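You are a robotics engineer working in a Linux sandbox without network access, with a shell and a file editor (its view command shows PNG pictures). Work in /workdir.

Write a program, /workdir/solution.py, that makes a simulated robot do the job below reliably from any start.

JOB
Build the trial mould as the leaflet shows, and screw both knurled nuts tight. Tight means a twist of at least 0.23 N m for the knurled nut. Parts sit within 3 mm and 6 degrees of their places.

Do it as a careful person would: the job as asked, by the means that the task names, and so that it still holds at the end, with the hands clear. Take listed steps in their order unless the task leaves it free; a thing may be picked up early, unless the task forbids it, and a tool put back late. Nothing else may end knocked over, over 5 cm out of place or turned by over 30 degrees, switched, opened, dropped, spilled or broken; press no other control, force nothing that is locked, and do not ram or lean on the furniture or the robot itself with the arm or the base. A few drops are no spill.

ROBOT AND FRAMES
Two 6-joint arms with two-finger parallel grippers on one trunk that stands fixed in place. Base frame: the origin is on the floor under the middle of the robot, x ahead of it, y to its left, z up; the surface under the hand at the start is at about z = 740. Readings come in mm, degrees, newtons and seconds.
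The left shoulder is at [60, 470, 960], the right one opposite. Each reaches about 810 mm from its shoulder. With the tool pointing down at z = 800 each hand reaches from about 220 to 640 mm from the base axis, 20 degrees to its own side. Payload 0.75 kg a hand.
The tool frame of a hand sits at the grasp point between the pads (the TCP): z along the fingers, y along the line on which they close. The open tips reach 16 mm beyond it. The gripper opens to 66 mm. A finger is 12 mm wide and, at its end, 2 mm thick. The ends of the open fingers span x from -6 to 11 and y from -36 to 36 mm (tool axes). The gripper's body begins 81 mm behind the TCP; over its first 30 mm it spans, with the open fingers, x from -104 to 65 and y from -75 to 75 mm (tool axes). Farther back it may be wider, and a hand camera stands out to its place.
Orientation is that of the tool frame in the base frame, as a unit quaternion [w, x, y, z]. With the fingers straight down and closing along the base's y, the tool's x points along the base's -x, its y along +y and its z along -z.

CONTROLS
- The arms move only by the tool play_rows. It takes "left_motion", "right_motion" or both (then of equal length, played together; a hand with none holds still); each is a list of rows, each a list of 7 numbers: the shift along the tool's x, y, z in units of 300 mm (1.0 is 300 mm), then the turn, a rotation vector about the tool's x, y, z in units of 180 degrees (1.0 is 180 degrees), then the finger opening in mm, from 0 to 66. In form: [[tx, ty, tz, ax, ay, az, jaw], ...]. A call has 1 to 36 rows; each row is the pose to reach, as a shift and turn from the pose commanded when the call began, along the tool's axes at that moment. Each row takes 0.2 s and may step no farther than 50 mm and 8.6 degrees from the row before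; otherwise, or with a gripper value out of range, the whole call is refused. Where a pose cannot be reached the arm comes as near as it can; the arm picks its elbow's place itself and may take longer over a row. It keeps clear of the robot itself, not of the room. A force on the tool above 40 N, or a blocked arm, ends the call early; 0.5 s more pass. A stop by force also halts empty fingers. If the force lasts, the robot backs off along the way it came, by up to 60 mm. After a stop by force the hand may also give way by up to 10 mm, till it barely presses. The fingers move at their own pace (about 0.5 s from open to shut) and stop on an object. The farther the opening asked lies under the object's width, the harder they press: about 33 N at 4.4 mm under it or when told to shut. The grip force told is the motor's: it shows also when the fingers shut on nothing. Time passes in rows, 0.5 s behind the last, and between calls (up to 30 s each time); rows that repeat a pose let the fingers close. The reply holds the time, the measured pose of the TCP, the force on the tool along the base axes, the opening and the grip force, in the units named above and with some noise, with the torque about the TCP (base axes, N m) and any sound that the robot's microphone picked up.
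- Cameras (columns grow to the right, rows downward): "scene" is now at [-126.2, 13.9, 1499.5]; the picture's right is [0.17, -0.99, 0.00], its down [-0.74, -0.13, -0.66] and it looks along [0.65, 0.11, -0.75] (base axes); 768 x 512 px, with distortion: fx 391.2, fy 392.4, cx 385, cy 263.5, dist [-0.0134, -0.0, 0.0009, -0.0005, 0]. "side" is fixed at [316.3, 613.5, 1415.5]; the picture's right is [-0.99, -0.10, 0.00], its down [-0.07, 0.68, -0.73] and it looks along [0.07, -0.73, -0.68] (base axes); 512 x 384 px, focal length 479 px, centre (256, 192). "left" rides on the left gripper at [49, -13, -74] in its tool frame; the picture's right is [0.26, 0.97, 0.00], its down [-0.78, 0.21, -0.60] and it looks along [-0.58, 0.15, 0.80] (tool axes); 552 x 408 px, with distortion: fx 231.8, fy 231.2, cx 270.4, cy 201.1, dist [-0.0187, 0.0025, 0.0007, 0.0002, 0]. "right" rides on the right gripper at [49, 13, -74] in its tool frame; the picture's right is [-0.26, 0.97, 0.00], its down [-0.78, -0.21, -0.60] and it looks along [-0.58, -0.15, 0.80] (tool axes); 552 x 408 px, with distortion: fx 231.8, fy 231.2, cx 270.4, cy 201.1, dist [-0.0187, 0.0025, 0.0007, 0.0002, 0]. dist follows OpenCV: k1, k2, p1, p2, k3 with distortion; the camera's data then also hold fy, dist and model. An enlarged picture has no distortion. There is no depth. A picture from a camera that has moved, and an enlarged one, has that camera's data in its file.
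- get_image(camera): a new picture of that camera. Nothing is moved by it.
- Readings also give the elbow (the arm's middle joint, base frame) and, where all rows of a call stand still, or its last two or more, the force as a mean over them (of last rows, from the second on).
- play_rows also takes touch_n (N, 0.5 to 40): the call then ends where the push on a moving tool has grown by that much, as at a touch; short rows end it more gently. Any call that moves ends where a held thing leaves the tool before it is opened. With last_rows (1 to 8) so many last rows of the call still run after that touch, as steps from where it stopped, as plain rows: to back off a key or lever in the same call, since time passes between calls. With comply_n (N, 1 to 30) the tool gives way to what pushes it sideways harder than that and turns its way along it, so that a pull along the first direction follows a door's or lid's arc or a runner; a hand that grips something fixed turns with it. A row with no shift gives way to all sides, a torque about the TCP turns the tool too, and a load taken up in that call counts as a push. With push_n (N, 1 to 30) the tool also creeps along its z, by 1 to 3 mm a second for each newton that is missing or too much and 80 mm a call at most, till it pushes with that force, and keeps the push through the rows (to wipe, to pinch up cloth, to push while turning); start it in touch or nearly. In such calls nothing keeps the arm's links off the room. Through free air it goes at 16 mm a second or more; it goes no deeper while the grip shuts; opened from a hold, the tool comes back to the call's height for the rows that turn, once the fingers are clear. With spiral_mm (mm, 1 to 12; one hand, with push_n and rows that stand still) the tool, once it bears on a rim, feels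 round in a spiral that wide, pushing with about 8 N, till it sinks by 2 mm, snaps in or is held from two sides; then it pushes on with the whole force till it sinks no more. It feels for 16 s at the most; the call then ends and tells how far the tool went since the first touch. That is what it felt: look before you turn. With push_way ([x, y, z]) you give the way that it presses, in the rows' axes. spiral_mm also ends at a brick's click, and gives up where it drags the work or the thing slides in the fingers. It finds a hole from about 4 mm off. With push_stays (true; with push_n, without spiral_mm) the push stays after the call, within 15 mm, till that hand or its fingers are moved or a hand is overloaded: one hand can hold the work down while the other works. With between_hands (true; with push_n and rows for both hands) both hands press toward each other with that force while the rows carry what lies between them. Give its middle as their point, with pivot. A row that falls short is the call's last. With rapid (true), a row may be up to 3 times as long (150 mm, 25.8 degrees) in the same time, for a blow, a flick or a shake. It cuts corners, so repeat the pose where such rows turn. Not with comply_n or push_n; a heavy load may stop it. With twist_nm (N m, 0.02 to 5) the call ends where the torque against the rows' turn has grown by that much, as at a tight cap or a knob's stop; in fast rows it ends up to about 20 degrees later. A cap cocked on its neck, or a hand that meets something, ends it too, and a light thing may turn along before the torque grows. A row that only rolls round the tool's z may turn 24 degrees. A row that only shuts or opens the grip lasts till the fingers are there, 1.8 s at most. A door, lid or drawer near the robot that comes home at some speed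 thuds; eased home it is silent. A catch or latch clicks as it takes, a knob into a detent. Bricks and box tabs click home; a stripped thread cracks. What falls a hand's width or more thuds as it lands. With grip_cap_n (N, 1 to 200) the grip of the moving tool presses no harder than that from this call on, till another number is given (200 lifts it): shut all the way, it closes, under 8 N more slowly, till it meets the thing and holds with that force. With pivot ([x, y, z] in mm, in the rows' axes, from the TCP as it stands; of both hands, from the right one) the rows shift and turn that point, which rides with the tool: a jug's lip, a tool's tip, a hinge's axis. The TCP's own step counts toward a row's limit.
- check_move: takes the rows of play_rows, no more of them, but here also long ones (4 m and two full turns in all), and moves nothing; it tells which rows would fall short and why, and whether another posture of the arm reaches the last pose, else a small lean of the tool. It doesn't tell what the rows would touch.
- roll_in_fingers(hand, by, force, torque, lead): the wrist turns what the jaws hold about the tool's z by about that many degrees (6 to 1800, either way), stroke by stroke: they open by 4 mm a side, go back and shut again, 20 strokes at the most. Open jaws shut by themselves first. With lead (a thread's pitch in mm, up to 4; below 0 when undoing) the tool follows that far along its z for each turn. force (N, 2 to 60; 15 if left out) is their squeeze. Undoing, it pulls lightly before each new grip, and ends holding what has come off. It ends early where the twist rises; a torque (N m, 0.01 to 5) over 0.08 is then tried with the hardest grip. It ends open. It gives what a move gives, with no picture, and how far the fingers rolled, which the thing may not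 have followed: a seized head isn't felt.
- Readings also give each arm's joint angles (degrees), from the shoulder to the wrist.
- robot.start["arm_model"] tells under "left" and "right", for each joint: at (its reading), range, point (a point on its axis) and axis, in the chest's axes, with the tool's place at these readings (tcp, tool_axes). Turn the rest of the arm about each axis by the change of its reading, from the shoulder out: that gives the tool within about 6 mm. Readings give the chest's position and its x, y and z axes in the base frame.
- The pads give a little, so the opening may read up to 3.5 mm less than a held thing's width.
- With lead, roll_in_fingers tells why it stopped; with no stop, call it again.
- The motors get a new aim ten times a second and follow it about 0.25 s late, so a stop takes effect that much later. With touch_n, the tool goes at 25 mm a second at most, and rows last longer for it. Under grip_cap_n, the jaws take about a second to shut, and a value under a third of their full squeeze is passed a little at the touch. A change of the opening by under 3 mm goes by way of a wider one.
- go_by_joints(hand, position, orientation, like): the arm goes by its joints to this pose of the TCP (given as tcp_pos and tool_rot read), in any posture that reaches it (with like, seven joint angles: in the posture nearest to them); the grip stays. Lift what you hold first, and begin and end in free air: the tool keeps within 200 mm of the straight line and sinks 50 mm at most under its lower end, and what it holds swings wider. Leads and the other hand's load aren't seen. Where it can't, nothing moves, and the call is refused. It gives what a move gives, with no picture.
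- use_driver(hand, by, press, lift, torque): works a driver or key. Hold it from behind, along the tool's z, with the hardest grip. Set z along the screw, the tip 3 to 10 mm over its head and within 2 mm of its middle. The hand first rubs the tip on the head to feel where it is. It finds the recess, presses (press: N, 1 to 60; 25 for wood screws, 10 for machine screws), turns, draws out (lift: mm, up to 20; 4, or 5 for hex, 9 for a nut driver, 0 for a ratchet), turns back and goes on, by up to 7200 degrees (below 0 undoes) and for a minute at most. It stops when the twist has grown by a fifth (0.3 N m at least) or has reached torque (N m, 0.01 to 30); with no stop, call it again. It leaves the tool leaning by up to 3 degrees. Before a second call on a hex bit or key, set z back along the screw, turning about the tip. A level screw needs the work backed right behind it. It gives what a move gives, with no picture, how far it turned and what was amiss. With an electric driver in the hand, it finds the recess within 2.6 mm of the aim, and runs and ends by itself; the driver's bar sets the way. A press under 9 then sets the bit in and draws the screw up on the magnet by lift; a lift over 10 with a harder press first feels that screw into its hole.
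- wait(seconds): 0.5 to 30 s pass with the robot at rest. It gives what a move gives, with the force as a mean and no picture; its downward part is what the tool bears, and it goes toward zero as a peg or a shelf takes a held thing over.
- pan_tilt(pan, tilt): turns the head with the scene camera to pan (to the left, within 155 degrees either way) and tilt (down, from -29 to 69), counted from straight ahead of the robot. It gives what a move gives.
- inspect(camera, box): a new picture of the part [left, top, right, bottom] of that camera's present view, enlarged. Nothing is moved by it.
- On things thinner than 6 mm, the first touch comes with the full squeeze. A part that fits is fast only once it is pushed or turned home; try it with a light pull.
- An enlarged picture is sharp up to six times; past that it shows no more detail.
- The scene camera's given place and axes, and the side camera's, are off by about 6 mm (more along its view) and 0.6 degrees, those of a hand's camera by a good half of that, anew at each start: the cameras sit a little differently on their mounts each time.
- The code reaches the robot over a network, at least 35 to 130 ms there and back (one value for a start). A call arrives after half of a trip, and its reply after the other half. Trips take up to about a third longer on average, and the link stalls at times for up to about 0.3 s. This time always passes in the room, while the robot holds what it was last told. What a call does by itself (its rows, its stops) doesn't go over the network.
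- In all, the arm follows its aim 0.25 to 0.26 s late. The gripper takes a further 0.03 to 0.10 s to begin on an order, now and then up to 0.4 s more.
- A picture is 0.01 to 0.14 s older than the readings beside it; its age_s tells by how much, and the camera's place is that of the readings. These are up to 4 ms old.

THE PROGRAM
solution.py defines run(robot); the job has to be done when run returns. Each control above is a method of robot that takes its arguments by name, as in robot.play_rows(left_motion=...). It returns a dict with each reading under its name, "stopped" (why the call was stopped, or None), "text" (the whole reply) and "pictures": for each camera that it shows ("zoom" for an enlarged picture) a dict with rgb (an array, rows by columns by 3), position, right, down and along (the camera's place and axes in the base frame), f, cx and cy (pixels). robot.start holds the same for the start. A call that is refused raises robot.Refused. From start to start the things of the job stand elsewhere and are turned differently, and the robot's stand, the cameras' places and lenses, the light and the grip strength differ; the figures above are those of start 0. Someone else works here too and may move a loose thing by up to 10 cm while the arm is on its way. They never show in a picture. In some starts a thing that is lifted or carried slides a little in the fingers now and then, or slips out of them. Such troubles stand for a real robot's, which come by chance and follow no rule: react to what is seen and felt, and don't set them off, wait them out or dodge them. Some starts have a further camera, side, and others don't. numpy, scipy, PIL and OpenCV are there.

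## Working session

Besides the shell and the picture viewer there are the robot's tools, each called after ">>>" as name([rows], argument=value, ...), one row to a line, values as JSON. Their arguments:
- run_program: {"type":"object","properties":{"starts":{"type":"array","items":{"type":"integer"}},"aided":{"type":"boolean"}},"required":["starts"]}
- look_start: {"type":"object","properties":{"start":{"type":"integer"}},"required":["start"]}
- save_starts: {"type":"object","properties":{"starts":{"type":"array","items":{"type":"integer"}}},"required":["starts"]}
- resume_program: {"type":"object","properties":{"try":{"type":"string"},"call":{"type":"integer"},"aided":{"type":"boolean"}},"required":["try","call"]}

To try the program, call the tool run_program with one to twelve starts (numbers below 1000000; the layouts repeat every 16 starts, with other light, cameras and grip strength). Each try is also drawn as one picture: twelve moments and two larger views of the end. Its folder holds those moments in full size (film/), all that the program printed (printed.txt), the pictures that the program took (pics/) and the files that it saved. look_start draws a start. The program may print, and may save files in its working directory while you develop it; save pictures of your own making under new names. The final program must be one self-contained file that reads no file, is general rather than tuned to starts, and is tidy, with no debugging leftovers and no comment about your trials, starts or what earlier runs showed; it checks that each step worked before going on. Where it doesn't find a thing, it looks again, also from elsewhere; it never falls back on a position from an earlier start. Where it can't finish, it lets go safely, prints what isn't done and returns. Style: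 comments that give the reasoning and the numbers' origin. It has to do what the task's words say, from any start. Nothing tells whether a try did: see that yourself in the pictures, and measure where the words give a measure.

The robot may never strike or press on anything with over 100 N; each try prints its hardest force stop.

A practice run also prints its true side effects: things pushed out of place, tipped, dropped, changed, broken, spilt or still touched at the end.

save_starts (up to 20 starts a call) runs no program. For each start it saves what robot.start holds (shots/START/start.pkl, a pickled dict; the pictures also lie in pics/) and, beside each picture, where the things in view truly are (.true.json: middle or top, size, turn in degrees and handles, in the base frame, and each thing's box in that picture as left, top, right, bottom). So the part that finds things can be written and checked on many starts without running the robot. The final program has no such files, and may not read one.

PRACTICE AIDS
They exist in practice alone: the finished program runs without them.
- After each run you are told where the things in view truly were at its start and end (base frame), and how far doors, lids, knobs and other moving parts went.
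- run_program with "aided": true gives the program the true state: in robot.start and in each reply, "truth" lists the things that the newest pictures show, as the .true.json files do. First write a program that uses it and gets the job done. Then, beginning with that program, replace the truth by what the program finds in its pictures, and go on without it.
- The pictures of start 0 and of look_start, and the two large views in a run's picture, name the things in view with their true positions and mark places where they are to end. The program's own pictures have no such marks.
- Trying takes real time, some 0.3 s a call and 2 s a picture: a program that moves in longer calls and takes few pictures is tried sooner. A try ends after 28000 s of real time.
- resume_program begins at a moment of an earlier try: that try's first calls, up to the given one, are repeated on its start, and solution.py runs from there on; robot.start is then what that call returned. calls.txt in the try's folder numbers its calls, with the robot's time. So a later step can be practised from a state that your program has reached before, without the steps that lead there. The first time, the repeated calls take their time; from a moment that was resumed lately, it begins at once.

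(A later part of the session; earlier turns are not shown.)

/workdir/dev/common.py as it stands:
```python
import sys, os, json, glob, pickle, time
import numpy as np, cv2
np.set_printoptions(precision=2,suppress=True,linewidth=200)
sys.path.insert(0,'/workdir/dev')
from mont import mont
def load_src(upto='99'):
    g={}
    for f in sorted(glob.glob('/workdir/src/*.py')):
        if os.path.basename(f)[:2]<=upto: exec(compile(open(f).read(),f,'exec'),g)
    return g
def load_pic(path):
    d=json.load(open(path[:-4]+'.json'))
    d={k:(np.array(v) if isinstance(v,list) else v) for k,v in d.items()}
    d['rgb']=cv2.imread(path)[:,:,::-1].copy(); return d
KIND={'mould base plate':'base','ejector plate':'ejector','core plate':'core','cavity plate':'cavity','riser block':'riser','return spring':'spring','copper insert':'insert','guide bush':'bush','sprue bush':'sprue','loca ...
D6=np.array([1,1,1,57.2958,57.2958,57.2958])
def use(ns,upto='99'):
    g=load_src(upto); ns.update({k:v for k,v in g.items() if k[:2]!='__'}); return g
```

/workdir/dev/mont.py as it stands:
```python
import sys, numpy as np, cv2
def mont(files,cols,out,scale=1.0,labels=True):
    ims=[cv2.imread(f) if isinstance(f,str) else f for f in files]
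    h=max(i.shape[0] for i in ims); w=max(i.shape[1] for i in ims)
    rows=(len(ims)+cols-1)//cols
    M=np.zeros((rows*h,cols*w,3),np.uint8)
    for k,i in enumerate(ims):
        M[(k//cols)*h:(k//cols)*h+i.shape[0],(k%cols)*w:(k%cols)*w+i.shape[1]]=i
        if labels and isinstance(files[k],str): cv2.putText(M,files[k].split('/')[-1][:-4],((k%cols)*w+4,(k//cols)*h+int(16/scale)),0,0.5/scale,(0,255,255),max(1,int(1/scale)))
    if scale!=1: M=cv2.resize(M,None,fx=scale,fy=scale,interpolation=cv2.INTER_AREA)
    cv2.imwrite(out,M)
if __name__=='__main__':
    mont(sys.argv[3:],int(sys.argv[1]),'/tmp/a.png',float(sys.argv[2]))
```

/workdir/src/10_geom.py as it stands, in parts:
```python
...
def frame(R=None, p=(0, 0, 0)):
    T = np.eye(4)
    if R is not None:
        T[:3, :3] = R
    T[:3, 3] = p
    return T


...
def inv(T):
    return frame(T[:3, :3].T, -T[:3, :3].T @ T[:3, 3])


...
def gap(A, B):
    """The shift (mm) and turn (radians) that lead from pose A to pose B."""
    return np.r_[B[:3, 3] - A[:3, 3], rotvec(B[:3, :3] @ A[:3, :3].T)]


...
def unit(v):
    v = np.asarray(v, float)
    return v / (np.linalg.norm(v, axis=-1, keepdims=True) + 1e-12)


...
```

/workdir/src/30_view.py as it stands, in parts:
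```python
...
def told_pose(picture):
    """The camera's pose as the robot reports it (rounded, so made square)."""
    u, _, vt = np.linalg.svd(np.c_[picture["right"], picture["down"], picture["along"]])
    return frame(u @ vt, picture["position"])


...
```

>>> run_program(starts=[0,1,2,3,4,5,6,7,8,9,10,11], aided=true)

```text
start 0: the program ran to its end; ended at 115 s after 62 calls; force stops 0; side effects: none; picture: runs/011_start0/film.png
truly, at the start (base frame, mm): mould base plate middle [492.0, -22.0, 796.0], turned -83.0 degrees; ejector plate middle [336.0, -62.0, 770.0], turned -94.0 degrees; core plate middle [432.0, 164.0, 749.0], turned -100.0 degrees; cavity plate middle [526.0, 196.0, 750.0], turned 91.0 degrees; riser block middle [296.0, 122.0, 756.0], turned -120.0 degrees; return spring middle [455.0, -141.0, 750.0], turned -136.0 degrees; copper insert middle [291.0, -178.0, 750.0], turned -56.0 degrees; guide bush middle [511.0, -315.0, 753.0], turned -64.0 degrees; riser block middle [285.0, 49.0, 756.0], turned 113.0 degrees; return spring middle [388.0, 7.0, 750.0], turned -142.0 degrees; copper insert middle [368.0, -142.0, 750.0], turned -51.0 degrees; guide bush middle [445.0, -219.0, 753.0], turned 61.0 degrees; sprue bush middle [513.0, -168.0, 755.0], turned -57.0 degrees; locating ring middle [348.0, -275.0, 745.0], turned -61.0 degrees; knurled nut middle [269.0, -41.0, 748.0], turned 1.0 degrees; knurled nut middle [498.0, -255.0, 748.0], turned 140.0 degrees
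truly, at the end (base frame, mm): mould base plate middle [492.0, -22.0, 796.0], turned -83.0 degrees; ejector plate middle [336.0, -62.0, 770.0], turned -94.0 degrees; core plate middle [432.0, 164.0, 749.0], turned -100.0 degrees; cavity plate middle [526.0, 196.0, 750.0], turned 91.0 degrees; riser block middle [296.0, 122.0, 756.0], turned -120.0 degrees; return spring middle [455.0, -141.0, 750.0], turned -136.0 degrees; copper insert middle [291.0, -178.0, 750.0], turned -56.0 degrees; guide bush middle [511.0, -315.0, 753.0], turned -64.0 degrees; riser block middle [285.0, 49.0, 756.0], turned 113.0 degrees; return spring middle [388.0, 7.0, 750.0], turned -142.0 degrees; copper insert middle [368.0, -142.0, 750.0], turned -51.0 degrees; guide bush middle [445.0, -219.0, 753.0], turned 61.0 degrees; sprue bush middle [513.0, -168.0, 755.0], turned -57.0 degrees; locating ring middle [348.0, -275.0, 745.0], turned -61.0 degrees; knurled nut middle [269.0, -41.0, 748.0], turned 1.0 degrees; knurled nut middle [498.0, -255.0, 748.0], turned 140.0 degrees

start 1: the program ran to its end; ended at 113 s after 62 calls; force stops 0; side effects: none; picture: runs/011_start1/film.png
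truly, at the start (base frame, mm): mould base plate middle [510.0, 38.0, 796.0], turned -72.0 degrees; ejector plate middle [323.0, 302.0, 770.0], turned 130.0 degrees; core plate middle [427.0, 258.0, 749.0], turned -98.0 degrees; cavity plate middle [533.0, 228.0, 750.0], turned -77.0 degrees; riser block middle [335.0, 182.0, 756.0], turned -68.0 degrees; return spring middle [292.0, -154.0, 750.0], turned -139.0 degrees; copper insert middle [395.0, -85.0, 750.0], turned -109.0 degrees; guide bush middle [599.0, -209.0, 753.0], turned 84.0 degrees; riser block middle [332.0, -217.0, 756.0], turned 30.0 degrees; return spring middle [388.0, 94.0, 750.0], turned 145.0 degrees; copper insert middle [484.0, -192.0, 750.0], turned -46.0 degrees; guide bush middle [281.0, 73.0, 753.0], turned 140.0 degrees; sprue bush middle [345.0, 63.0, 755.0], turned -110.0 degrees; locating ring middle [294.0, -57.0, 745.0], turned 23.0 degrees; knurled nut middle [463.0, -91.0, 748.0], turned -7.0 degrees; knurled nut middle [336.0, 9.0, 748.0], turned 16.0 degrees
truly, at the end (base frame, mm): mould base plate middle [510.0, 38.0, 796.0], turned -72.0 degrees; ejector plate middle [323.0, 302.0, 770.0], turned 130.0 degrees; core plate middle [427.0, 258.0, 749.0], turned -98.0 degrees; cavity plate middle [533.0, 228.0, 750.0], turned -77.0 degrees; riser block middle [335.0, 182.0, 756.0], turned -68.0 degrees; return spring middle [292.0, -154.0, 750.0], turned -139.0 degrees; copper insert middle [395.0, -85.0, 750.0], turned -109.0 degrees; guide bush middle [599.0, -209.0, 753.0], turned 84.0 degrees; riser block middle [332.0, -217.0, 756.0], turned 30.0 degrees; return spring middle [388.0, 94.0, 750.0], turned 145.0 degrees; copper insert middle [484.0, -192.0, 750.0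], turned -46.0 degrees; guide bush middle [281.0, 73.0, 753.0], turned 140.0 degrees; sprue bush middle [345.0, 63.0, 755.0], turned -110.0 degrees; locating ring middle [294.0, -57.0, 745.0], turned 23.0 degrees; knurled nut middle [463.0, -91.0, 748.0], turned -7.0 degrees; knurled nut middle [336.0, 9.0, 748.0], turned 16.0 degrees

start 2: the program ran to its end; ended at 115 s after 62 calls; force stops 0; side effects: none; picture: runs/011_start2/film.png
truly, at the start (base frame, mm): mould base plate middle [540.0, -25.0, 796.0], turned -90.0 degrees; ejector plate middle [332.0, 214.0, 770.0], turned 178.0 degrees; core plate middle [487.0, 160.0, 749.0], turned -97.0 degrees; cavity plate middle [592.0, 153.0, 750.0], turned -82.0 degrees; riser block middle [571.0, -184.0, 756.0], turned -122.0 degrees; return spring middle [332.0, 79.0, 750.0], turned 50.0 degrees; copper insert middle [358.0, -287.0, 750.0], turned 72.0 degrees; guide bush middle [617.0, -97.0, 753.0], turned -94.0 degrees; riser block middle [401.0, 46.0, 756.0], turned 154.0 degrees; return spring middle [429.0, -230.0, 750.0], turned -132.0 degrees; copper insert middle [622.0, -281.0, 750.0], turned 40.0 degrees; guide bush middle [375.0, -73.0, 753.0], turned 26.0 degrees; sprue bush middle [459.0, 64.0, 755.0], turned -3.0 degrees; locating ring middle [400.0, -136.0, 745.0], turned 17.0 degrees; knurled nut middle [562.0, -265.0, 748.0], turned -149.0 degrees; knurled nut middle [339.0, -228.0, 748.0], turned -51.0 degrees
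truly, at the end (base frame, mm): mould base plate middle [540.0, -25.0, 796.0], turned -90.0 degrees; ejector plate middle [332.0, 214.0, 770.0], turned 178.0 degrees; core plate middle [487.0, 160.0, 749.0], turned -97.0 degrees; cavity plate middle [592.0, 153.0, 750.0], turned -82.0 degrees; riser block middle [571.0, -184.0, 756.0], turned -122.0 degrees; return spring middle [332.0, 79.0, 750.0], turned 50.0 degrees; copper insert middle [358.0, -287.0, 750.0], turned 72.0 degrees; guide bush middle [617.0, -97.0, 753.0], turned -94.0 degrees; riser block middle [401.0, 46.0, 756.0], turned 154.0 degrees; return spring middle [429.0, -230.0, 750.0], turned -132.0 degrees; copper insert middle [622.0, -281.0, 750.0], turned 40.0 degrees; guide bush middle [375.0, -73.0, 753.0], turned 26.0 degrees; sprue bush middle [459.0, 64.0, 755.0], turned -3.0 degrees; locating ring middle [400.0, -136.0, 745.0], turned 17.0 degrees; knurled nut middle [562.0, -265.0, 748.0], turned -149.0 degrees; knurled nut middle [339.0, -228.0, 748.0], turned -51.0 degrees

start 3: the program ran to its end; ended at 115 s after 62 calls; force stops 0; side effects: none; picture: runs/011_start3/film.png
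truly, at the start (base frame, mm): mould base plate middle [528.0, -23.0, 796.0], turned -92.0 degrees; ejector plate middle [360.0, 188.0, 770.0], turned 62.0 degrees; core plate middle [485.0, 167.0, 749.0], turned 97.0 degrees; cavity plate middle [591.0, 155.0, 750.0], turned -91.0 degrees; riser block middle [383.0, 92.0, 756.0], turned -36.0 degrees; return spring middle [574.0, -205.0, 750.0], turned -173.0 degrees; copper insert middle [328.0, 21.0, 750.0], turned 152.0 degrees; guide bush middle [383.0, -274.0, 753.0], turned 15.0 degrees; riser block middle [328.0, -105.0, 756.0], turned 0.0 degrees; return spring middle [512.0, -180.0, 750.0], turned -173.0 degrees; copper insert middle [472.0, -229.0, 750.0], turned -139.0 degrees; guide bush middle [381.0, 32.0, 753.0], turned -91.0 degrees; sprue bush middle [612.0, -90.0, 755.0], turned 122.0 degrees; locating ring middle [357.0, -195.0, 745.0], turned 113.0 degrees; knurled nut middle [436.0, -298.0, 748.0], turned 134.0 degrees; knurled nut middle [568.0, -153.0, 748.0], turned -99.0 degrees
truly, at the end (base frame, mm): mould base plate middle [528.0, -23.0, 796.0], turned -92.0 degrees; ejector plate middle [360.0, 188.0, 770.0], turned 62.0 degrees; core plate middle [485.0, 167.0, 749.0], turned 97.0 degrees; cavity plate middle [591.0, 155.0, 750.0], turned -91.0 degrees; riser block middle [383.0, 92.0, 756.0], turned -36.0 degrees; return spring middle [574.0, -205.0, 750.0], turned -173.0 degrees; copper insert middle [328.0, 21.0, 750.0], turned 152.0 degrees; guide bush middle [383.0, -274.0, 753.0], turned 15.0 degrees; riser block middle [328.0, -105.0, 756.0], turned 0.0 degrees; return spring middle [512.0, -180.0, 750.0], turned -173.0 degrees; copper insert middle [472.0, -229.0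, 750.0], turned -139.0 degrees; guide bush middle [381.0, 32.0, 753.0], turned -91.0 degrees; sprue bush middle [612.0, -90.0, 755.0], turned 122.0 degrees; locating ring middle [357.0, -195.0, 745.0], turned 113.0 degrees; knurled nut middle [436.0, -298.0, 748.0], turned 134.0 degrees; knurled nut middle [568.0, -153.0, 748.0], turned -99.0 degrees

start 4: the program ran to its end; ended at 114 s after 62 calls; force stops 0; side effects: none; picture: runs/011_start4/film.png
truly, at the start (base frame, mm): mould base plate middle [490.0, 25.0, 796.0], turned -90.0 degrees; ejector plate middle [288.0, 217.0, 770.0], turned 49.0 degrees; core plate middle [426.0, 198.0, 749.0], turned -71.0 degrees; cavity plate middle [530.0, 195.0, 750.0], turned -95.0 degrees; riser block middle [326.0, -215.0, 756.0], turned 79.0 degrees; return spring middle [305.0, -155.0, 750.0], turned 24.0 degrees; copper insert middle [321.0, -45.0, 750.0], turned 51.0 degrees; guide bush middle [383.0, 64.0, 753.0], turned 99.0 degrees; riser block middle [328.0, 116.0, 756.0], turned -101.0 degrees; return spring middle [379.0, -71.0, 750.0], turned -45.0 degrees; copper insert middle [278.0, 54.0, 750.0], turned 14.0 degrees; guide bush middle [308.0, -269.0, 753.0], turned 122.0 degrees; sprue bush middle [566.0, 17.0, 755.0], turned -16.0 degrees; locating ring middle [476.0, -230.0, 745.0], turned 76.0 degrees; knurled nut middle [537.0, -145.0, 748.0], turned -47.0 degrees; knurled nut middle [481.0, -104.0, 748.0], turned -11.0 degrees
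truly, at the end (base frame, mm): mould base plate middle [490.0, 25.0, 796.0], turned -90.0 degrees; ejector plate middle [288.0, 217.0, 770.0], turned 49.0 degrees; core plate middle [426.0, 198.0, 749.0], turned -71.0 degrees; cavity plate middle [530.0, 195.0, 750.0], turned -95.0 degrees; riser block middle [326.0, -215.0, 756.0], turned 79.0 degrees; return spring middle [305.0, -155.0, 750.0], turned 24.0 degrees; copper insert middle [321.0, -45.0, 750.0], turned 51.0 degrees; guide bush middle [383.0, 64.0, 753.0], turned 99.0 degrees; riser block middle [328.0, 116.0, 756.0], turned -101.0 degrees; return spring middle [379.0, -71.0, 750.0], turned -45.0 degrees; copper insert middle [278.0, 54.0, 750.0], turned 14.0 degrees; guide bush middle [308.0, -269.0, 753.0], turned 122.0 degrees; sprue bush middle [566.0, 17.0, 755.0], turned -16.0 degrees; locating ring middle [476.0, -230.0, 745.0], turned 76.0 degrees; knurled nut middle [537.0, -145.0, 748.0], turned -47.0 degrees; knurled nut middle [481.0, -104.0, 748.0], turned -11.0 degrees

start 5: the program ran to its end; ended at 116 s after 62 calls; force stops 0; side effects: none; picture: runs/011_start5/film.png
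truly, at the start (base frame, mm): mould base plate middle [614.0, -75.0, 796.0], turned -94.0 degrees; ejector plate middle [399.0, 122.0, 770.0], turned -63.0 degrees; core plate middle [515.0, 108.0, 749.0], turned -114.0 degrees; cavity plate middle [643.0, 121.0, 750.0], turned -82.0 degrees; riser block middle [417.0, -58.0, 756.0], turned -94.0 degrees; return spring middle [485.0, -154.0, 750.0], turned -1.0 degrees; copper insert middle [528.0, -47.0, 750.0], turned -129.0 degrees; guide bush middle [519.0, -214.0, 753.0], turned 81.0 degrees; riser block middle [611.0, -221.0, 756.0], turned -63.0 degrees; return spring middle [470.0, -192.0, 750.0], turned -96.0 degrees; copper insert middle [635.0, -348.0, 750.0], turned -78.0 degrees; guide bush middle [378.0, -292.0, 753.0], turned -82.0 degrees; sprue bush middle [528.0, -276.0, 755.0], turned 149.0 degrees; locating ring middle [452.0, -304.0, 745.0], turned -114.0 degrees; knurled nut middle [544.0, -365.0, 748.0], turned 170.0 degrees; knurled nut middle [408.0, -180.0, 748.0], turned 104.0 degrees
truly, at the end (base frame, mm): mould base plate middle [614.0, -75.0, 796.0], turned -94.0 degrees; ejector plate middle [399.0, 122.0, 770.0], turned -63.0 degrees; core plate middle [515.0, 108.0, 749.0], turned -114.0 degrees; cavity plate middle [643.0, 121.0, 750.0], turned -82.0 degrees; riser block middle [417.0, -58.0, 756.0], turned -94.0 degrees; return spring middle [485.0, -154.0, 750.0], turned -1.0 degrees; copper insert middle [528.0, -47.0, 750.0], turned -129.0 degrees; guide bush middle [519.0, -214.0, 753.0], turned 81.0 degrees; riser block middle [611.0, -221.0, 756.0], turned -63.0 degrees; return spring middle [470.0, -192.0, 750.0], turned -96.0 degrees; copper insert middle [635.0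, -348.0, 750.0], turned -78.0 degrees; guide bush middle [378.0, -292.0, 753.0], turned -82.0 degrees; sprue bush middle [528.0, -276.0, 755.0], turned 149.0 degrees; locating ring middle [452.0, -304.0, 745.0], turned -114.0 degrees; knurled nut middle [544.0, -365.0, 748.0], turned 170.0 degrees; knurled nut middle [408.0, -180.0, 748.0], turned 104.0 degrees

start 6: the program ran to its end; ended at 116 s after 62 calls; force stops 0; side effects: none; picture: runs/011_start6/film.png
truly, at the start (base frame, mm): mould base plate middle [571.0, 174.0, 796.0], turned 90.0 degrees; ejector plate middle [388.0, 382.0, 770.0], turned -90.0 degrees; core plate middle [481.0, 402.0, 749.0], turned -99.0 degrees; cavity plate middle [585.0, 377.0, 750.0], turned -79.0 degrees; riser block middle [360.0, 241.0, 756.0], turned -23.0 degrees; return spring middle [494.0, 208.0, 750.0], turned 53.0 degrees; copper insert middle [421.0, 280.0, 750.0], turned -45.0 degrees; guide bush middle [605.0, 37.0, 753.0], turned 39.0 degrees; riser block middle [315.0, 406.0, 756.0], turned -14.0 degrees; return spring middle [333.0, -93.0, 750.0], turned 65.0 degrees; copper insert middle [369.0, 161.0, 750.0], turned 67.0 degrees; guide bush middle [361.0, 66.0, 753.0], turned 49.0 degrees; sprue bush middle [460.0, -22.0, 755.0], turned 116.0 degrees; locating ring middle [445.0, 72.0, 745.0], turned -43.0 degrees; knurled nut middle [583.0, -43.0, 748.0], turned 21.0 degrees; knurled nut middle [527.0, 19.0, 748.0], turned 106.0 degrees
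truly, at the end (base frame, mm): mould base plate middle [571.0, 174.0, 796.0], turned 90.0 degrees; ejector plate middle [388.0, 382.0, 770.0], turned -90.0 degrees; core plate middle [481.0, 402.0, 749.0], turned -99.0 degrees; cavity plate middle [585.0, 377.0, 750.0], turned -79.0 degrees; riser block middle [360.0, 241.0, 756.0], turned -23.0 degrees; return spring middle [494.0, 208.0, 750.0], turned 53.0 degrees; copper insert middle [421.0, 280.0, 750.0], turned -45.0 degrees; guide bush middle [605.0, 37.0, 753.0], turned 39.0 degrees; riser block middle [315.0, 406.0, 756.0], turned -14.0 degrees; return spring middle [333.0, -93.0, 750.0], turned 65.0 degrees; copper insert middle [369.0, 161.0, 750.0], turned 67.0 degrees; guide bush middle [361.0, 66.0, 753.0], turned 49.0 degrees; sprue bush middle [460.0, -22.0, 755.0], turned 116.0 degrees; locating ring middle [445.0, 72.0, 745.0], turned -43.0 degrees; knurled nut middle [583.0, -43.0, 748.0], turned 21.0 degrees; knurled nut middle [527.0, 19.0, 748.0], turned 106.0 degrees

start 7: the program ran to its end; ended at 118 s after 62 calls; force stops 0; side effects: none; picture: runs/011_start7/film.png
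truly, at the start (base frame, mm): mould base plate middle [533.0, 28.0, 796.0], turned -86.0 degrees; ejector plate middle [364.0, 227.0, 770.0], turned -78.0 degrees; core plate middle [474.0, 224.0, 749.0], turned -97.0 degrees; cavity plate middle [591.0, 226.0, 750.0], turned -83.0 degrees; riser block middle [352.0, 137.0, 756.0], turned 66.0 degrees; return spring middle [609.0, -37.0, 750.0], turned 133.0 degrees; copper insert middle [380.0, 28.0, 750.0], turned 45.0 degrees; guide bush middle [432.0, 82.0, 753.0], turned -18.0 degrees; riser block middle [557.0, -126.0, 756.0], turned 115.0 degrees; return spring middle [421.0, 126.0, 750.0], turned -152.0 degrees; copper insert middle [507.0, -192.0, 750.0], turned -154.0 degrees; guide bush middle [455.0, -116.0, 753.0], turned 28.0 degrees; sprue bush middle [338.0, -242.0, 755.0], turned -122.0 degrees; locating ring middle [425.0, -259.0, 745.0], turned 39.0 degrees; knurled nut middle [502.0, -269.0, 748.0], turned 3.0 degrees; knurled nut middle [602.0, -198.0, 748.0], turned 115.0 degrees
truly, at the end (base frame, mm): mould base plate middle [533.0, 28.0, 796.0], turned -86.0 degrees; ejector plate middle [364.0, 227.0, 770.0], turned -78.0 degrees; core plate middle [474.0, 224.0, 749.0], turned -97.0 degrees; cavity plate middle [591.0, 226.0, 750.0], turned -83.0 degrees; riser block middle [352.0, 137.0, 756.0], turned 66.0 degrees; return spring middle [609.0, -37.0, 750.0], turned 133.0 degrees; copper insert middle [380.0, 28.0, 750.0], turned 45.0 degrees; guide bush middle [432.0, 82.0, 753.0], turned -18.0 degrees; riser block middle [557.0, -126.0, 756.0], turned 115.0 degrees; return spring middle [421.0, 126.0, 750.0], turned -152.0 degrees; copper insert middle [507.0, -192.0, 750.0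], turned -154.0 degrees; guide bush middle [455.0, -116.0, 753.0], turned 28.0 degrees; sprue bush middle [338.0, -242.0, 755.0], turned -122.0 degrees; locating ring middle [425.0, -259.0, 745.0], turned 39.0 degrees; knurled nut middle [502.0, -269.0, 748.0], turned 3.0 degrees; knurled nut middle [602.0, -198.0, 748.0], turned 115.0 degrees

start 8: the program ran to its end; ended at 115 s after 62 calls; force stops 0; side effects: none; picture: runs/011_start8/film.png
truly, at the start (base frame, mm): mould base plate middle [490.0, -44.0, 796.0], turned -88.0 degrees; ejector plate middle [313.0, 177.0, 770.0], turned -130.0 degrees; core plate middle [420.0, 145.0, 749.0], turned -92.0 degrees; cavity plate middle [533.0, 156.0, 750.0], turned -81.0 degrees; riser block middle [283.0, 45.0, 756.0], turned 70.0 degrees; return spring middle [489.0, -205.0, 750.0], turned -72.0 degrees; copper insert middle [318.0, -74.0, 750.0], turned 163.0 degrees; guide bush middle [565.0, -55.0, 753.0], turned 83.0 degrees; riser block middle [391.0, -260.0, 756.0], turned -115.0 degrees; return spring middle [380.0, -111.0, 750.0], turned -158.0 degrees; copper insert middle [399.0, 32.0, 750.0], turned -38.0 degrees; guide bush middle [507.0, -255.0, 753.0], turned -109.0 degrees; sprue bush middle [287.0, -18.0, 755.0], turned 121.0 degrees; locating ring middle [296.0, -291.0, 745.0], turned 62.0 degrees; knurled nut middle [561.0, -244.0, 748.0], turned -41.0 degrees; knurled nut middle [434.0, -175.0, 748.0], turned -55.0 degrees
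truly, at the end (base frame, mm): mould base plate middle [490.0, -44.0, 796.0], turned -88.0 degrees; ejector plate middle [313.0, 177.0, 770.0], turned -130.0 degrees; core plate middle [420.0, 145.0, 749.0], turned -92.0 degrees; cavity plate middle [533.0, 156.0, 750.0], turned -81.0 degrees; riser block middle [283.0, 45.0, 756.0], turned 70.0 degrees; return spring middle [489.0, -205.0, 750.0], turned -72.0 degrees; copper insert middle [318.0, -74.0, 750.0], turned 163.0 degrees; guide bush middle [565.0, -55.0, 753.0], turned 83.0 degrees; riser block middle [391.0, -260.0, 756.0], turned -115.0 degrees; return spring middle [380.0, -111.0, 750.0], turned -158.0 degrees; copper insert middle [399.0, 32.0, 750.0], turned -38.0 degrees; guide bush middle [507.0, -255.0, 753.0], turned -109.0 degrees; sprue bush middle [287.0, -18.0, 755.0], turned 121.0 degrees; locating ring middle [296.0, -291.0, 745.0], turned 62.0 degrees; knurled nut middle [561.0, -244.0, 748.0], turned -41.0 degrees; knurled nut middle [434.0, -175.0, 748.0], turned -55.0 degrees

start 9: the program ran to its end; ended at 115 s after 62 calls; force stops 0; side effects: none; picture: runs/011_start9/film.png
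truly, at the start (base frame, mm): mould base plate middle [573.0, -5.0, 796.0], turned -97.0 degrees; ejector plate middle [365.0, 240.0, 770.0], turned 39.0 degrees; core plate middle [474.0, 216.0, 749.0], turned -95.0 degrees; cavity plate middle [570.0, 213.0, 750.0], turned -96.0 degrees; riser block middle [386.0, 151.0, 756.0], turned 96.0 degrees; return spring middle [436.0, -205.0, 750.0], turned 44.0 degrees; copper insert middle [353.0, -262.0, 750.0], turned 26.0 degrees; guide bush middle [479.0, -76.0, 753.0], turned -147.0 degrees; riser block middle [362.0, 17.0, 756.0], turned 99.0 degrees; return spring middle [318.0, -53.0, 750.0], turned 60.0 degrees; copper insert middle [464.0, 96.0, 750.0], turned -172.0 degrees; guide bush middle [389.0, -142.0, 753.0], turned -20.0 degrees; sprue bush middle [306.0, 96.0, 755.0], turned 64.0 degrees; locating ring middle [541.0, -158.0, 745.0], turned 51.0 degrees; knurled nut middle [558.0, -248.0, 748.0], turned -169.0 degrees; knurled nut middle [404.0, 93.0, 748.0], turned 34.0 degrees
truly, at the end (base frame, mm): mould base plate middle [573.0, -5.0, 796.0], turned -97.0 degrees; ejector plate middle [365.0, 240.0, 770.0], turned 39.0 degrees; core plate middle [474.0, 216.0, 749.0], turned -95.0 degrees; cavity plate middle [570.0, 213.0, 750.0], turned -96.0 degrees; riser block middle [386.0, 151.0, 756.0], turned 96.0 degrees; return spring middle [436.0, -205.0, 750.0], turned 44.0 degrees; copper insert middle [353.0, -262.0, 750.0], turned 26.0 degrees; guide bush middle [479.0, -76.0, 753.0], turned -147.0 degrees; riser block middle [362.0, 17.0, 756.0], turned 99.0 degrees; return spring middle [318.0, -53.0, 750.0], turned 60.0 degrees; copper insert middle [464.0, 96.0, 750.0], turned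 -172.0 degrees; guide bush middle [389.0, -142.0, 753.0], turned -20.0 degrees; sprue bush middle [306.0, 96.0, 755.0], turned 64.0 degrees; locating ring middle [541.0, -158.0, 745.0], turned 51.0 degrees; knurled nut middle [558.0, -248.0, 748.0], turned -169.0 degrees; knurled nut middle [404.0, 93.0, 748.0], turned 34.0 degrees

start 10: the program ran to its end; ended at 118 s after 62 calls; force stops 0; side effects: none; picture: runs/011_start10/film.png
truly, at the start (base frame, mm): mould base plate middle [500.0, -11.0, 796.0], turned -89.0 degrees; ejector plate middle [322.0, 188.0, 770.0], turned 4.0 degrees; core plate middle [413.0, 165.0, 749.0], turned -93.0 degrees; cavity plate middle [551.0, 167.0, 750.0], turned -92.0 degrees; riser block middle [330.0, 106.0, 756.0], turned 155.0 degrees; return spring middle [415.0, -116.0, 750.0], turned 60.0 degrees; copper insert middle [537.0, -161.0, 750.0], turned 138.0 degrees; guide bush middle [274.0, -107.0, 753.0], turned -140.0 degrees; riser block middle [302.0, 38.0, 756.0], turned 76.0 degrees; return spring middle [321.0, -7.0, 750.0], turned -34.0 degrees; copper insert middle [330.0, -160.0, 750.0], turned -11.0 degrees; guide bush middle [651.0, -279.0, 753.0], turned -62.0 degrees; sprue bush middle [407.0, 42.0, 755.0], turned -26.0 degrees; locating ring middle [299.0, -235.0, 745.0], turned 147.0 degrees; knurled nut middle [470.0, -318.0, 748.0], turned 53.0 degrees; knurled nut middle [373.0, -293.0, 748.0], turned 97.0 degrees
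truly, at the end (base frame, mm): mould base plate middle [500.0, -11.0, 796.0], turned -89.0 degrees; ejector plate middle [322.0, 188.0, 770.0], turned 4.0 degrees; core plate middle [413.0, 165.0, 749.0], turned -93.0 degrees; cavity plate middle [551.0, 167.0, 750.0], turned -92.0 degrees; riser block middle [330.0, 106.0, 756.0], turned 155.0 degrees; return spring middle [415.0, -116.0, 750.0], turned 60.0 degrees; copper insert middle [537.0, -161.0, 750.0], turned 138.0 degrees; guide bush middle [274.0, -107.0, 753.0], turned -140.0 degrees; riser block middle [302.0, 38.0, 756.0], turned 76.0 degrees; return spring middle [321.0, -7.0, 750.0], turned -34.0 degrees; copper insert middle [330.0, -160.0, 750.0], turned -11.0 degrees; guide bush middle [651.0, -279.0, 753.0], turned -62.0 degrees; sprue bush middle [407.0, 42.0, 755.0], turned -26.0 degrees; locating ring middle [299.0, -235.0, 745.0], turned 147.0 degrees; knurled nut middle [470.0, -318.0, 748.0], turned 53.0 degrees; knurled nut middle [373.0, -293.0, 748.0], turned 97.0 degrees

start 11: the program ran to its end; ended at 113 s after 62 calls; force stops 0; side effects: none; picture: runs/011_start11/film.png
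truly, at the start (base frame, mm): mould base plate middle [590.0, -75.0, 796.0], turned -90.0 degrees; ejector plate middle [382.0, 148.0, 770.0], turned 123.0 degrees; core plate middle [506.0, 110.0, 749.0], turned -63.0 degrees; cavity plate middle [640.0, 101.0, 750.0], turned -95.0 degrees; riser block middle [394.0, 55.0, 756.0], turned 71.0 degrees; return spring middle [461.0, -151.0, 750.0], turned -98.0 degrees; copper insert middle [391.0, -285.0, 750.0], turned 157.0 degrees; guide bush middle [590.0, -226.0, 753.0], turned -47.0 degrees; riser block middle [445.0, -35.0, 756.0], turned 18.0 degrees; return spring middle [486.0, -289.0, 750.0], turned 103.0 degrees; copper insert middle [368.0, -177.0, 750.0], turned -52.0 degrees; guide bush middle [656.0, -343.0, 753.0], turned 154.0 degrees; sprue bush middle [619.0, -278.0, 755.0], turned -125.0 degrees; locating ring middle [485.0, -214.0, 745.0], turned 106.0 degrees; knurled nut middle [664.0, -108.0, 748.0], turned 27.0 degrees; knurled nut middle [497.0, 1.0, 748.0], turned -92.0 degrees
truly, at the end (base frame, mm): mould base plate middle [590.0, -75.0, 796.0], turned -90.0 degrees; ejector plate middle [382.0, 148.0, 770.0], turned 123.0 degrees; core plate middle [506.0, 110.0, 749.0], turned -63.0 degrees; cavity plate middle [640.0, 101.0, 750.0], turned -95.0 degrees; riser block middle [394.0, 55.0, 756.0], turned 71.0 degrees; return spring middle [461.0, -151.0, 750.0], turned -98.0 degrees; copper insert middle [391.0, -285.0, 750.0], turned 157.0 degrees; guide bush middle [590.0, -226.0, 753.0], turned -47.0 degrees; riser block middle [445.0, -35.0, 756.0], turned 18.0 degrees; return spring middle [486.0, -289.0, 750.0], turned 103.0 degrees; copper insert middle [368.0, -177.0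, 750.0], turned -52.0 degrees; guide bush middle [656.0, -343.0, 753.0], turned 154.0 degrees; sprue bush middle [619.0, -278.0, 755.0], turned -125.0 degrees; locating ring middle [485.0, -214.0, 745.0], turned 106.0 degrees; knurled nut middle [664.0, -108.0, 748.0], turned 27.0 degrees; knurled nut middle [497.0, 1.0, 748.0], turned -92.0 degrees
```

```bash
cd /workdir; cat > /tmp/v.py <<'E'
import sys; sys.path.insert(0,'/workdir/dev')
from common import *
use(globals())
E=[]
for s in range(12):
    o=pickle.load(open(f'runs/011_start{s}/out.pkl','rb'))
    for h,k,T,e in o['err']:
        u=unit(T[:2,3]-[60,470 if h=='left' else -470]); R=np.array([[u[0],u[1],0],[-u[1],u[0],0],[0,0,1]])
        E.append(e@R.T)
E=np.array(E)
print('mean',E.mean(0),'sd',E.std(0),sep='\n'); print('max',abs(E).max(0))
for k in range(4): print(k,E[k::4].mean(0).ravel(),E[k::4].std(0).ravel())
print('step',(E[:,3]-E[:,2]).mean(0),(E[:,3]-E[:,2]).std(0))
ims=[]
for s in (0,2,4,5,9,11):
    o=pickle.load(open(f'runs/011_start{s}/out.pkl','rb'))
    ims+= [p['rgb'][:,:,::-1] for p in o['tiles']]
    print([p['f'] for p in o['tiles']],o['full']['f'])
mont(ims,4,'/tmp/a.png',0.62)
E
python /tmp/v.py
```

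```text
mean
[[ 0.07 -0.11 -0.35]
 [ 0.02 -0.08 -0.07]
 [-0.04 -0.03  0.01]
 [-0.08 -0.39 -0.23]]
sd
[[0.75 0.68 1.3 ]
 [0.71 0.74 0.98]
 [0.58 0.71 0.9 ]
 [0.59 0.67 1.07]]
max [[2.18 1.98 6.2 ]
 [1.86 2.19 3.1 ]
 [1.36 2.33 2.8 ]
 [2.7  2.62 6.6 ]]
0 [ 0.67 -0.13  0.8  -0.1   0.1  -0.11 -0.15 -0.06 -0.04 -0.1  -0.31 -0.33] [0.54 0.59 0.37 0.75 0.7  0.69 0.46 0.52 0.82 0.7  0.53 0.85]
1 [ 0.01  0.04 -0.19  0.31 -0.18  0.17  0.13 -0.05  0.05  0.13 -0.55 -0.07] [0.59 0.47 0.64 0.74 0.64 0.93 0.68 0.79 0.78 0.39 0.67 0.62]
2 [ 0.26 -0.09 -0.11 -0.11  0.03  0.05  0.08 -0.23  0.2  -0.2  -0.5  -0.21] [0.59 0.72 0.78 0.61 0.64 1.02 0.42 0.8  0.58 0.66 0.73 0.54]
3 [-0.68 -0.25 -1.91  0.   -0.27 -0.41 -0.23  0.24 -0.16 -0.17 -0.19 -0.29] [0.54 0.85 1.35 0.64 0.9  1.15 0.63 0.63 1.25 0.52 0.66 1.77]
step [-0.04 -0.36 -0.24] [0.82 0.56 1.27]
[1107.4, 1106.1] 391.2
[1109.7, 1107.9] 317.8
[1109.8, 1105.4] 317.1
[1114.9, 1108.3] 316.4
[1111.8, 1105.5] 346.1
[1107.3, 1105.8] 375.2
```

View /tmp/a.png

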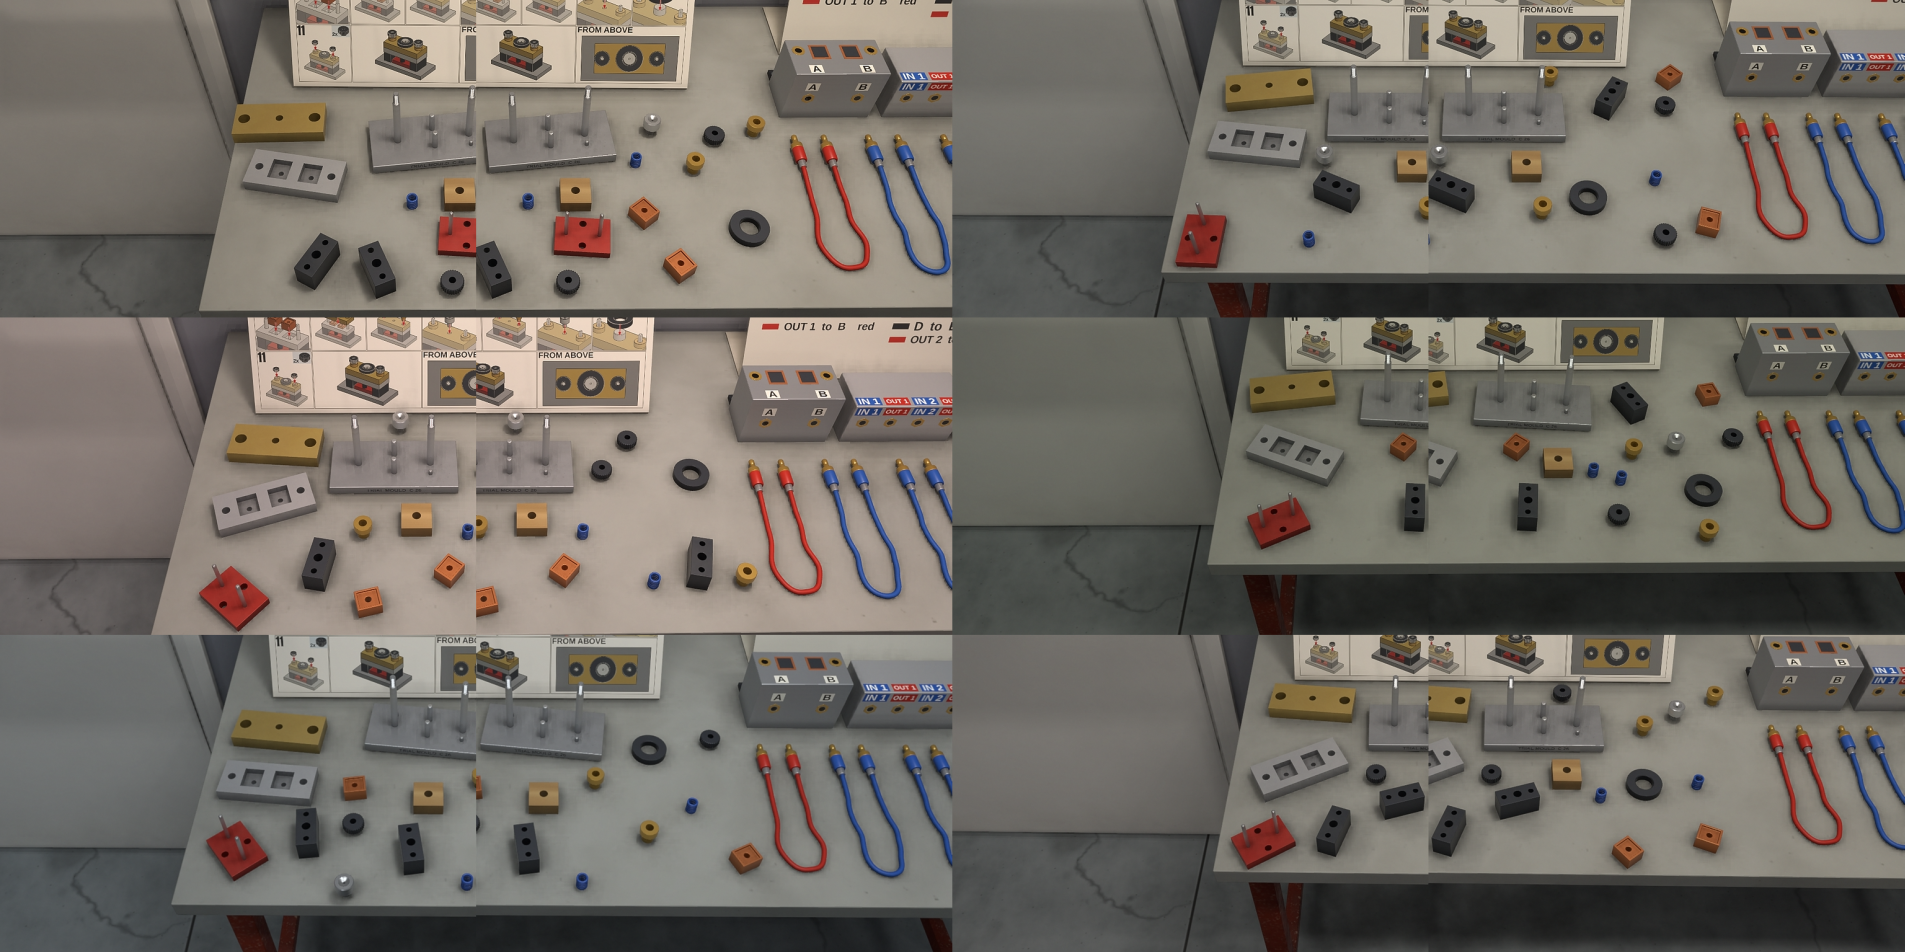

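```bash
cd /workdir; ls runs/004_start0/*.png; cat > /tmp/v.py <<'E'
import sys; sys.path.insert(0,'/workdir/dev')
from common import *
use(globals())
o=pickle.load(open(f'runs/011_start4/out.pkl','rb'))
ims=[]
for h in('left','right'):
    p=o['zoom',h]; im=(255*(p['rgb'][:,:,::-1]/255.)**0.5).astype(np.uint8); ims.append(cv2.resize(im,None,fx=1.5,fy=1.5,interpolation=cv2.INTER_CUBIC))
for k in(1,6):
    p=o['hand'][k][3]; im=(255*(p['rgb'][:,:,::-1]/255.)**0.5).astype(np.uint8); ims.append(cv2.resize(im,None,fx=1.5,fy=1.5,interpolation=cv2.INTER_CUBIC))
mont(ims,2,'/tmp/a.png')
for h,T,w,p in o['hand']:
    print(h,w,(inv(T)@told_pose(p))[:3].ravel())
E
python /tmp/v.py
```

```text
runs/004_start0/film.png
runs/004_start0/grip0.png
runs/004_start0/grip1.png
runs/004_start0/grip2.png
left 66.0 [  0.26  -0.77  -0.58  48.05   0.97   0.21   0.15 -13.68   0.    -0.6    0.8  -74.61]
left 39.8 [  0.26  -0.78  -0.58  49.56   0.97   0.21   0.15 -13.72   0.    -0.6    0.8  -74.56]
left 14.0 [  0.26  -0.77  -0.58  47.49   0.97   0.21   0.16 -12.37  -0.    -0.6    0.8  -74.5 ]
left 66.2 [  0.26  -0.78  -0.58  47.84   0.97   0.21   0.15 -13.6    0.    -0.6    0.8  -74.13]
right 66.0 [ -0.25  -0.78  -0.58  47.94   0.97  -0.2   -0.15  12.65   0.    -0.6    0.8  -74.01]
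right 39.9 [ -0.25  -0.78  -0.58  48.44   0.97  -0.2   -0.15  13.28   0.    -0.6    0.8  -74.08]
right 14.0 [ -0.26  -0.78  -0.58  48.76   0.97  -0.21  -0.15  12.42  -0.    -0.6    0.8  -74.18]
right 65.4 [ -0.25  -0.78  -0.58  47.9    0.97  -0.21  -0.15  12.57  -0.    -0.6    0.8  -74.19]
```

View /tmp/a.png

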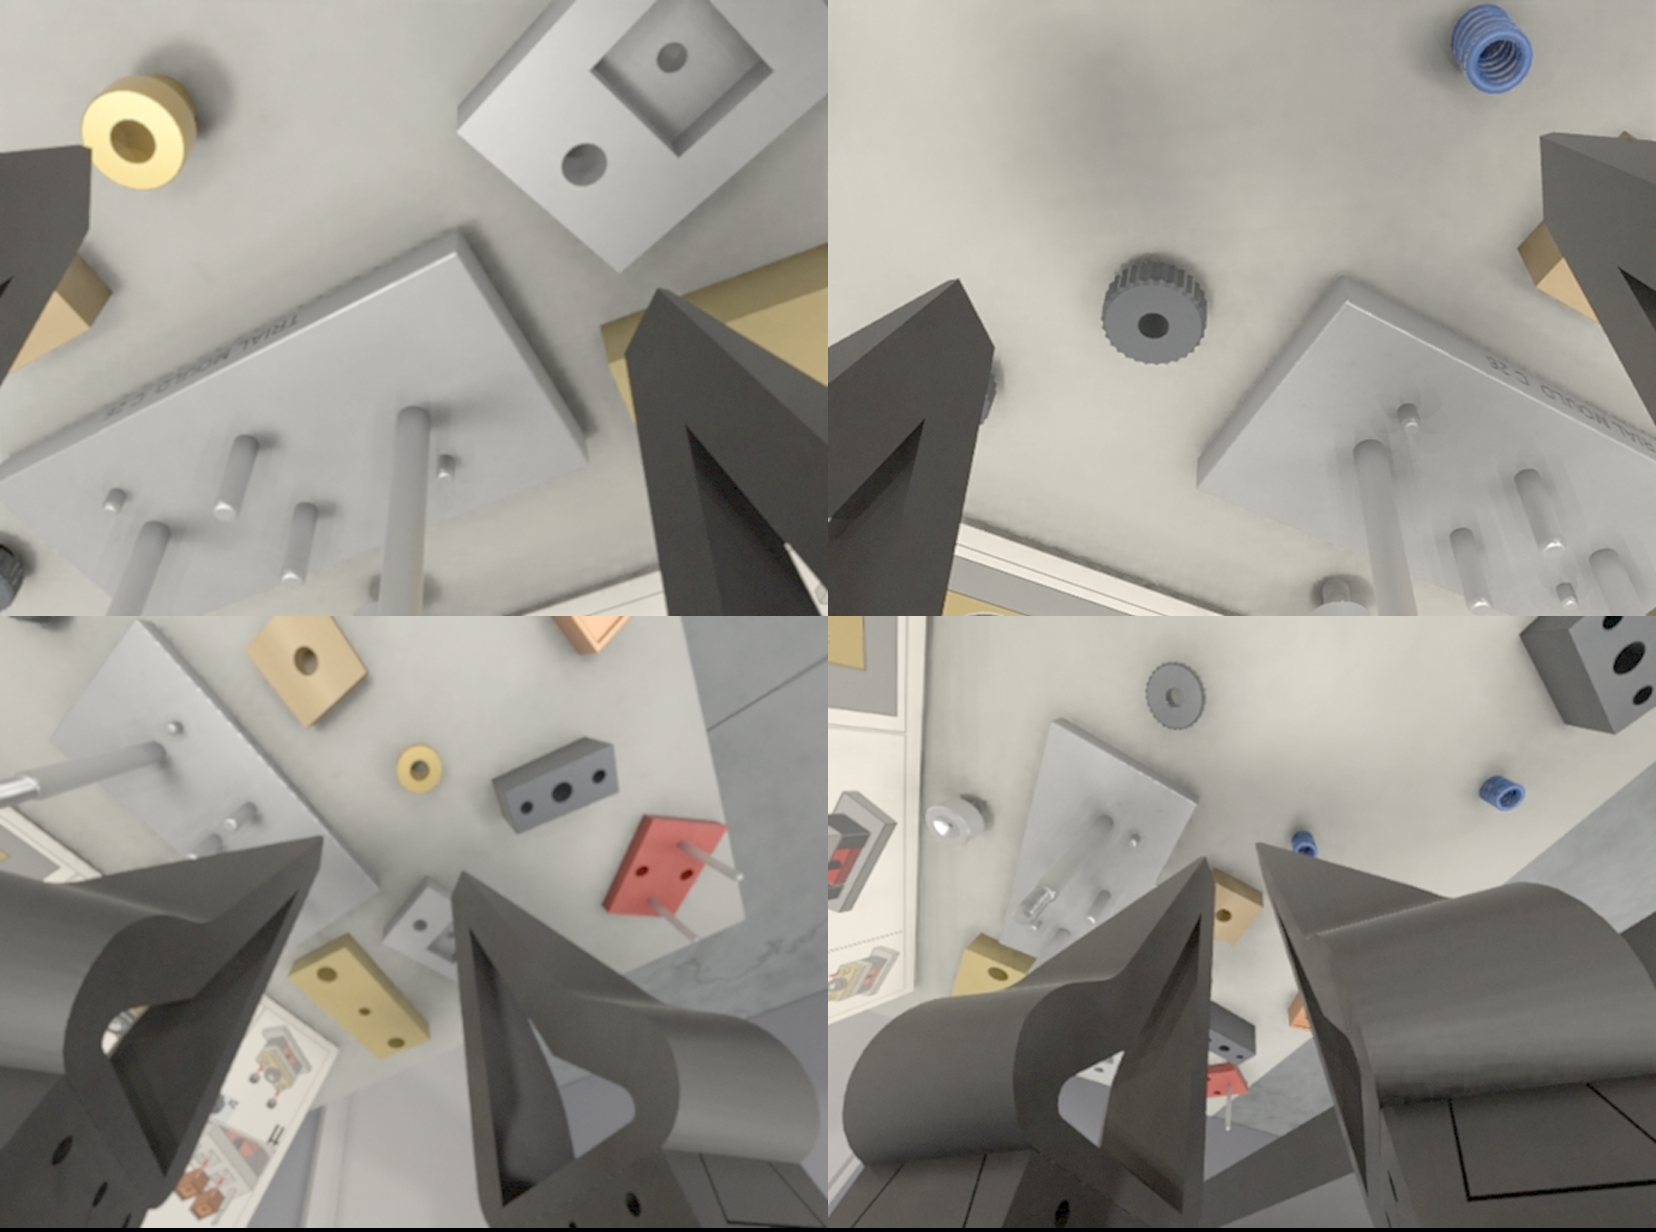

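```bash
cd /workdir; cat > /tmp/v.py <<'E'
import sys; sys.path.insert(0,'/workdir/dev')
from common import *
use(globals())
for hand in('left','right'):
  M=[];W=[]
  for s in range(12):
    o=pickle.load(open(f'runs/011_start{s}/out.pkl','rb'))
    for h,T,w,p in o['hand']:
        if h==hand: M.append(inv(T)@told_pose(p)); W.append(T)
  M=np.array(M); print(M.mean(0)[:3].round(4).tolist()); 
  m=frame(Rotation.from_matrix(M[:,:3,:3]).mean().as_matrix(),M[:,:3,3].mean(0))
  G=[]
  for T,Mi in zip(W,M):
      g=gap(T,T@Mi@inv(m))*D6
      u=unit(T[:2,3]-[60,470 if hand=='left' else -470]); R=np.array([[u[0],u[1],0],[-u[1],u[0],0],[0,0,1]])
      G.append(np.r_[R@g[:3],R@g[3:]])
  G=np.array(G); print(G.std(0)); print(G[:12])
import pprint
st=pickle.load(open('shots/4/start.pkl','rb'))
for h in('left','right'):
    w,x,y,z=st[h+'_tool_rot']; T=frame(Rotation.from_quat([x,y,z,w]).as_matrix(),st[h+'_tcp_pos'])
    print(inv(T)@told_pose(st['pictures'][h]))
E
python /tmp/v.py; ls runs/011_start4/pics | head -30; cat runs/011_start4/pics/*left*.json | head -c 700
```

```text
[[0.2562, -0.7758, -0.5766, 48.3706], [0.9666, 0.2057, 0.1527, -12.9735], [0.0001, -0.5965, 0.8026, -74.1547]]
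[0.77 0.69 0.59 0.04 0.05 0.08]
[[-0.79  0.02  0.09  0.05 -0.04 -0.08]
 [-0.93 -0.45  0.49  0.02 -0.09 -0.08]
 [-0.59 -0.21  0.46  0.06  0.01  0.04]
 [-0.96 -0.44  0.17  0.04 -0.04 -0.03]
 [-0.9   1.11  0.09  0.06 -0.03  0.14]
 [-0.64  0.54  0.19  0.01 -0.01  0.04]
 [-0.25  0.87  0.54 -0.01 -0.11  0.03]
 [-0.67  1.28  0.18 -0.03  0.04  0.13]
 [-0.67 -0.86  0.11  0.02 -0.09 -0.01]
 [-0.26 -0.67  0.12 -0.08  0.   -0.04]
 [-0.25 -0.3   0.22 -0.01 -0.02  0.05]
 [-0.43 -0.79 -0.13 -0.   -0.03  0.04]]
[[-0.256, -0.7758, -0.5767, 48.571], [0.9667, -0.2054, -0.1527, 12.8086], [-0.0, -0.5966, 0.8025, -74.1121]]
[0.36 0.29 0.21 0.06 0.06 0.07]
[[-0.21 -0.1   0.13  0.03 -0.09 -0.11]
 [-0.08 -0.19  0.2  -0.07 -0.08 -0.03]
 [-0.14 -0.4   0.23 -0.03 -0.09 -0.11]
 [-0.08 -0.61  0.23 -0.03 -0.08 -0.04]
 [-0.39  0.35  0.11 -0.06 -0.01 -0.02]
 [-0.29  0.38  0.5  -0.08  0.02 -0.03]
 [-0.63  0.29 -0.09 -0.08  0.03  0.06]
 [-0.16  0.75  0.03 -0.03  0.02  0.08]
 [-0.02 -0.25 -0.12 -0.03  0.02  0.01]
 [-0.35 -0.54 -0.13  0.03  0.04  0.03]
 [-0.32 -0.44 -0.13 -0.02  0.   -0.01]
 [ 0.25 -0.13 -0.    0.01  0.06  0.03]]
[[  0.26  -0.77  -0.58  48.94]
 [  0.97   0.21   0.15 -13.7 ]
 [  0.    -0.6    0.8  -74.35]
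 [  0.     0.     0.     1.  ]]
[[ -0.25  -0.78  -0.58  48.18]
 [  0.97  -0.2   -0.15  12.86]
 [ -0.    -0.6    0.8  -73.97]
 [  0.     0.     0.     1.  ]]
000_left.json
000_left.png
000_right.json
000_right.png
000_scene.json
000_scene.png
000_side.json
000_side.png
007_scene.json
007_scene.png
008_zoom.json
008_zoom.png
009_zoom.json
009_zoom.png
015_left.json
015_left.png
016_zoom.json
016_zoom.png
024_left.json
024_left.png
032_left.json
032_left.png
040_left.json
040_left.png
050_right.json
050_right.png
051_zoom.json
051_zoom.png
059_right.json
059_right.png
{"position": [341.6, 135.4, 1029.3], "right": [-0.2541, 0.967, 0.0175], "down": [0.7849, 0.1955, 0.588], "along": [0.5652, 0.1631, -0.8087], "f": 231.8, "cx": 270.4, "cy": 201.1, "fy": 231.2, "dist": [-0.0187, 0.0025, 0.0007, 0.0002, 0], "model": "radial", "age_s": 0.039}{"position": [355.0, 154.5, 954.4], "right": [0.4994, 0.8664, -0.0018], "down": [0.693, -0.3982, 0.601], "along": [0.52, -0.3013, -0.7992], "f": 231.8, "cx": 270.4, "cy": 201.1, "fy": 231.2, "dist": [-0.0187, 0.0025, 0.0007, 0.0002, 0], "model": "radial", "age_s": 0.043}{"position": [372.4, 22.0, 955.3], "right": [-0.8184, 0.5748, 0.0004], "down": [0.4613, 0.6564, 0.5969], "along": [0.3429, 0.4887, -0.8022], "f": 231.8, "cx"
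```

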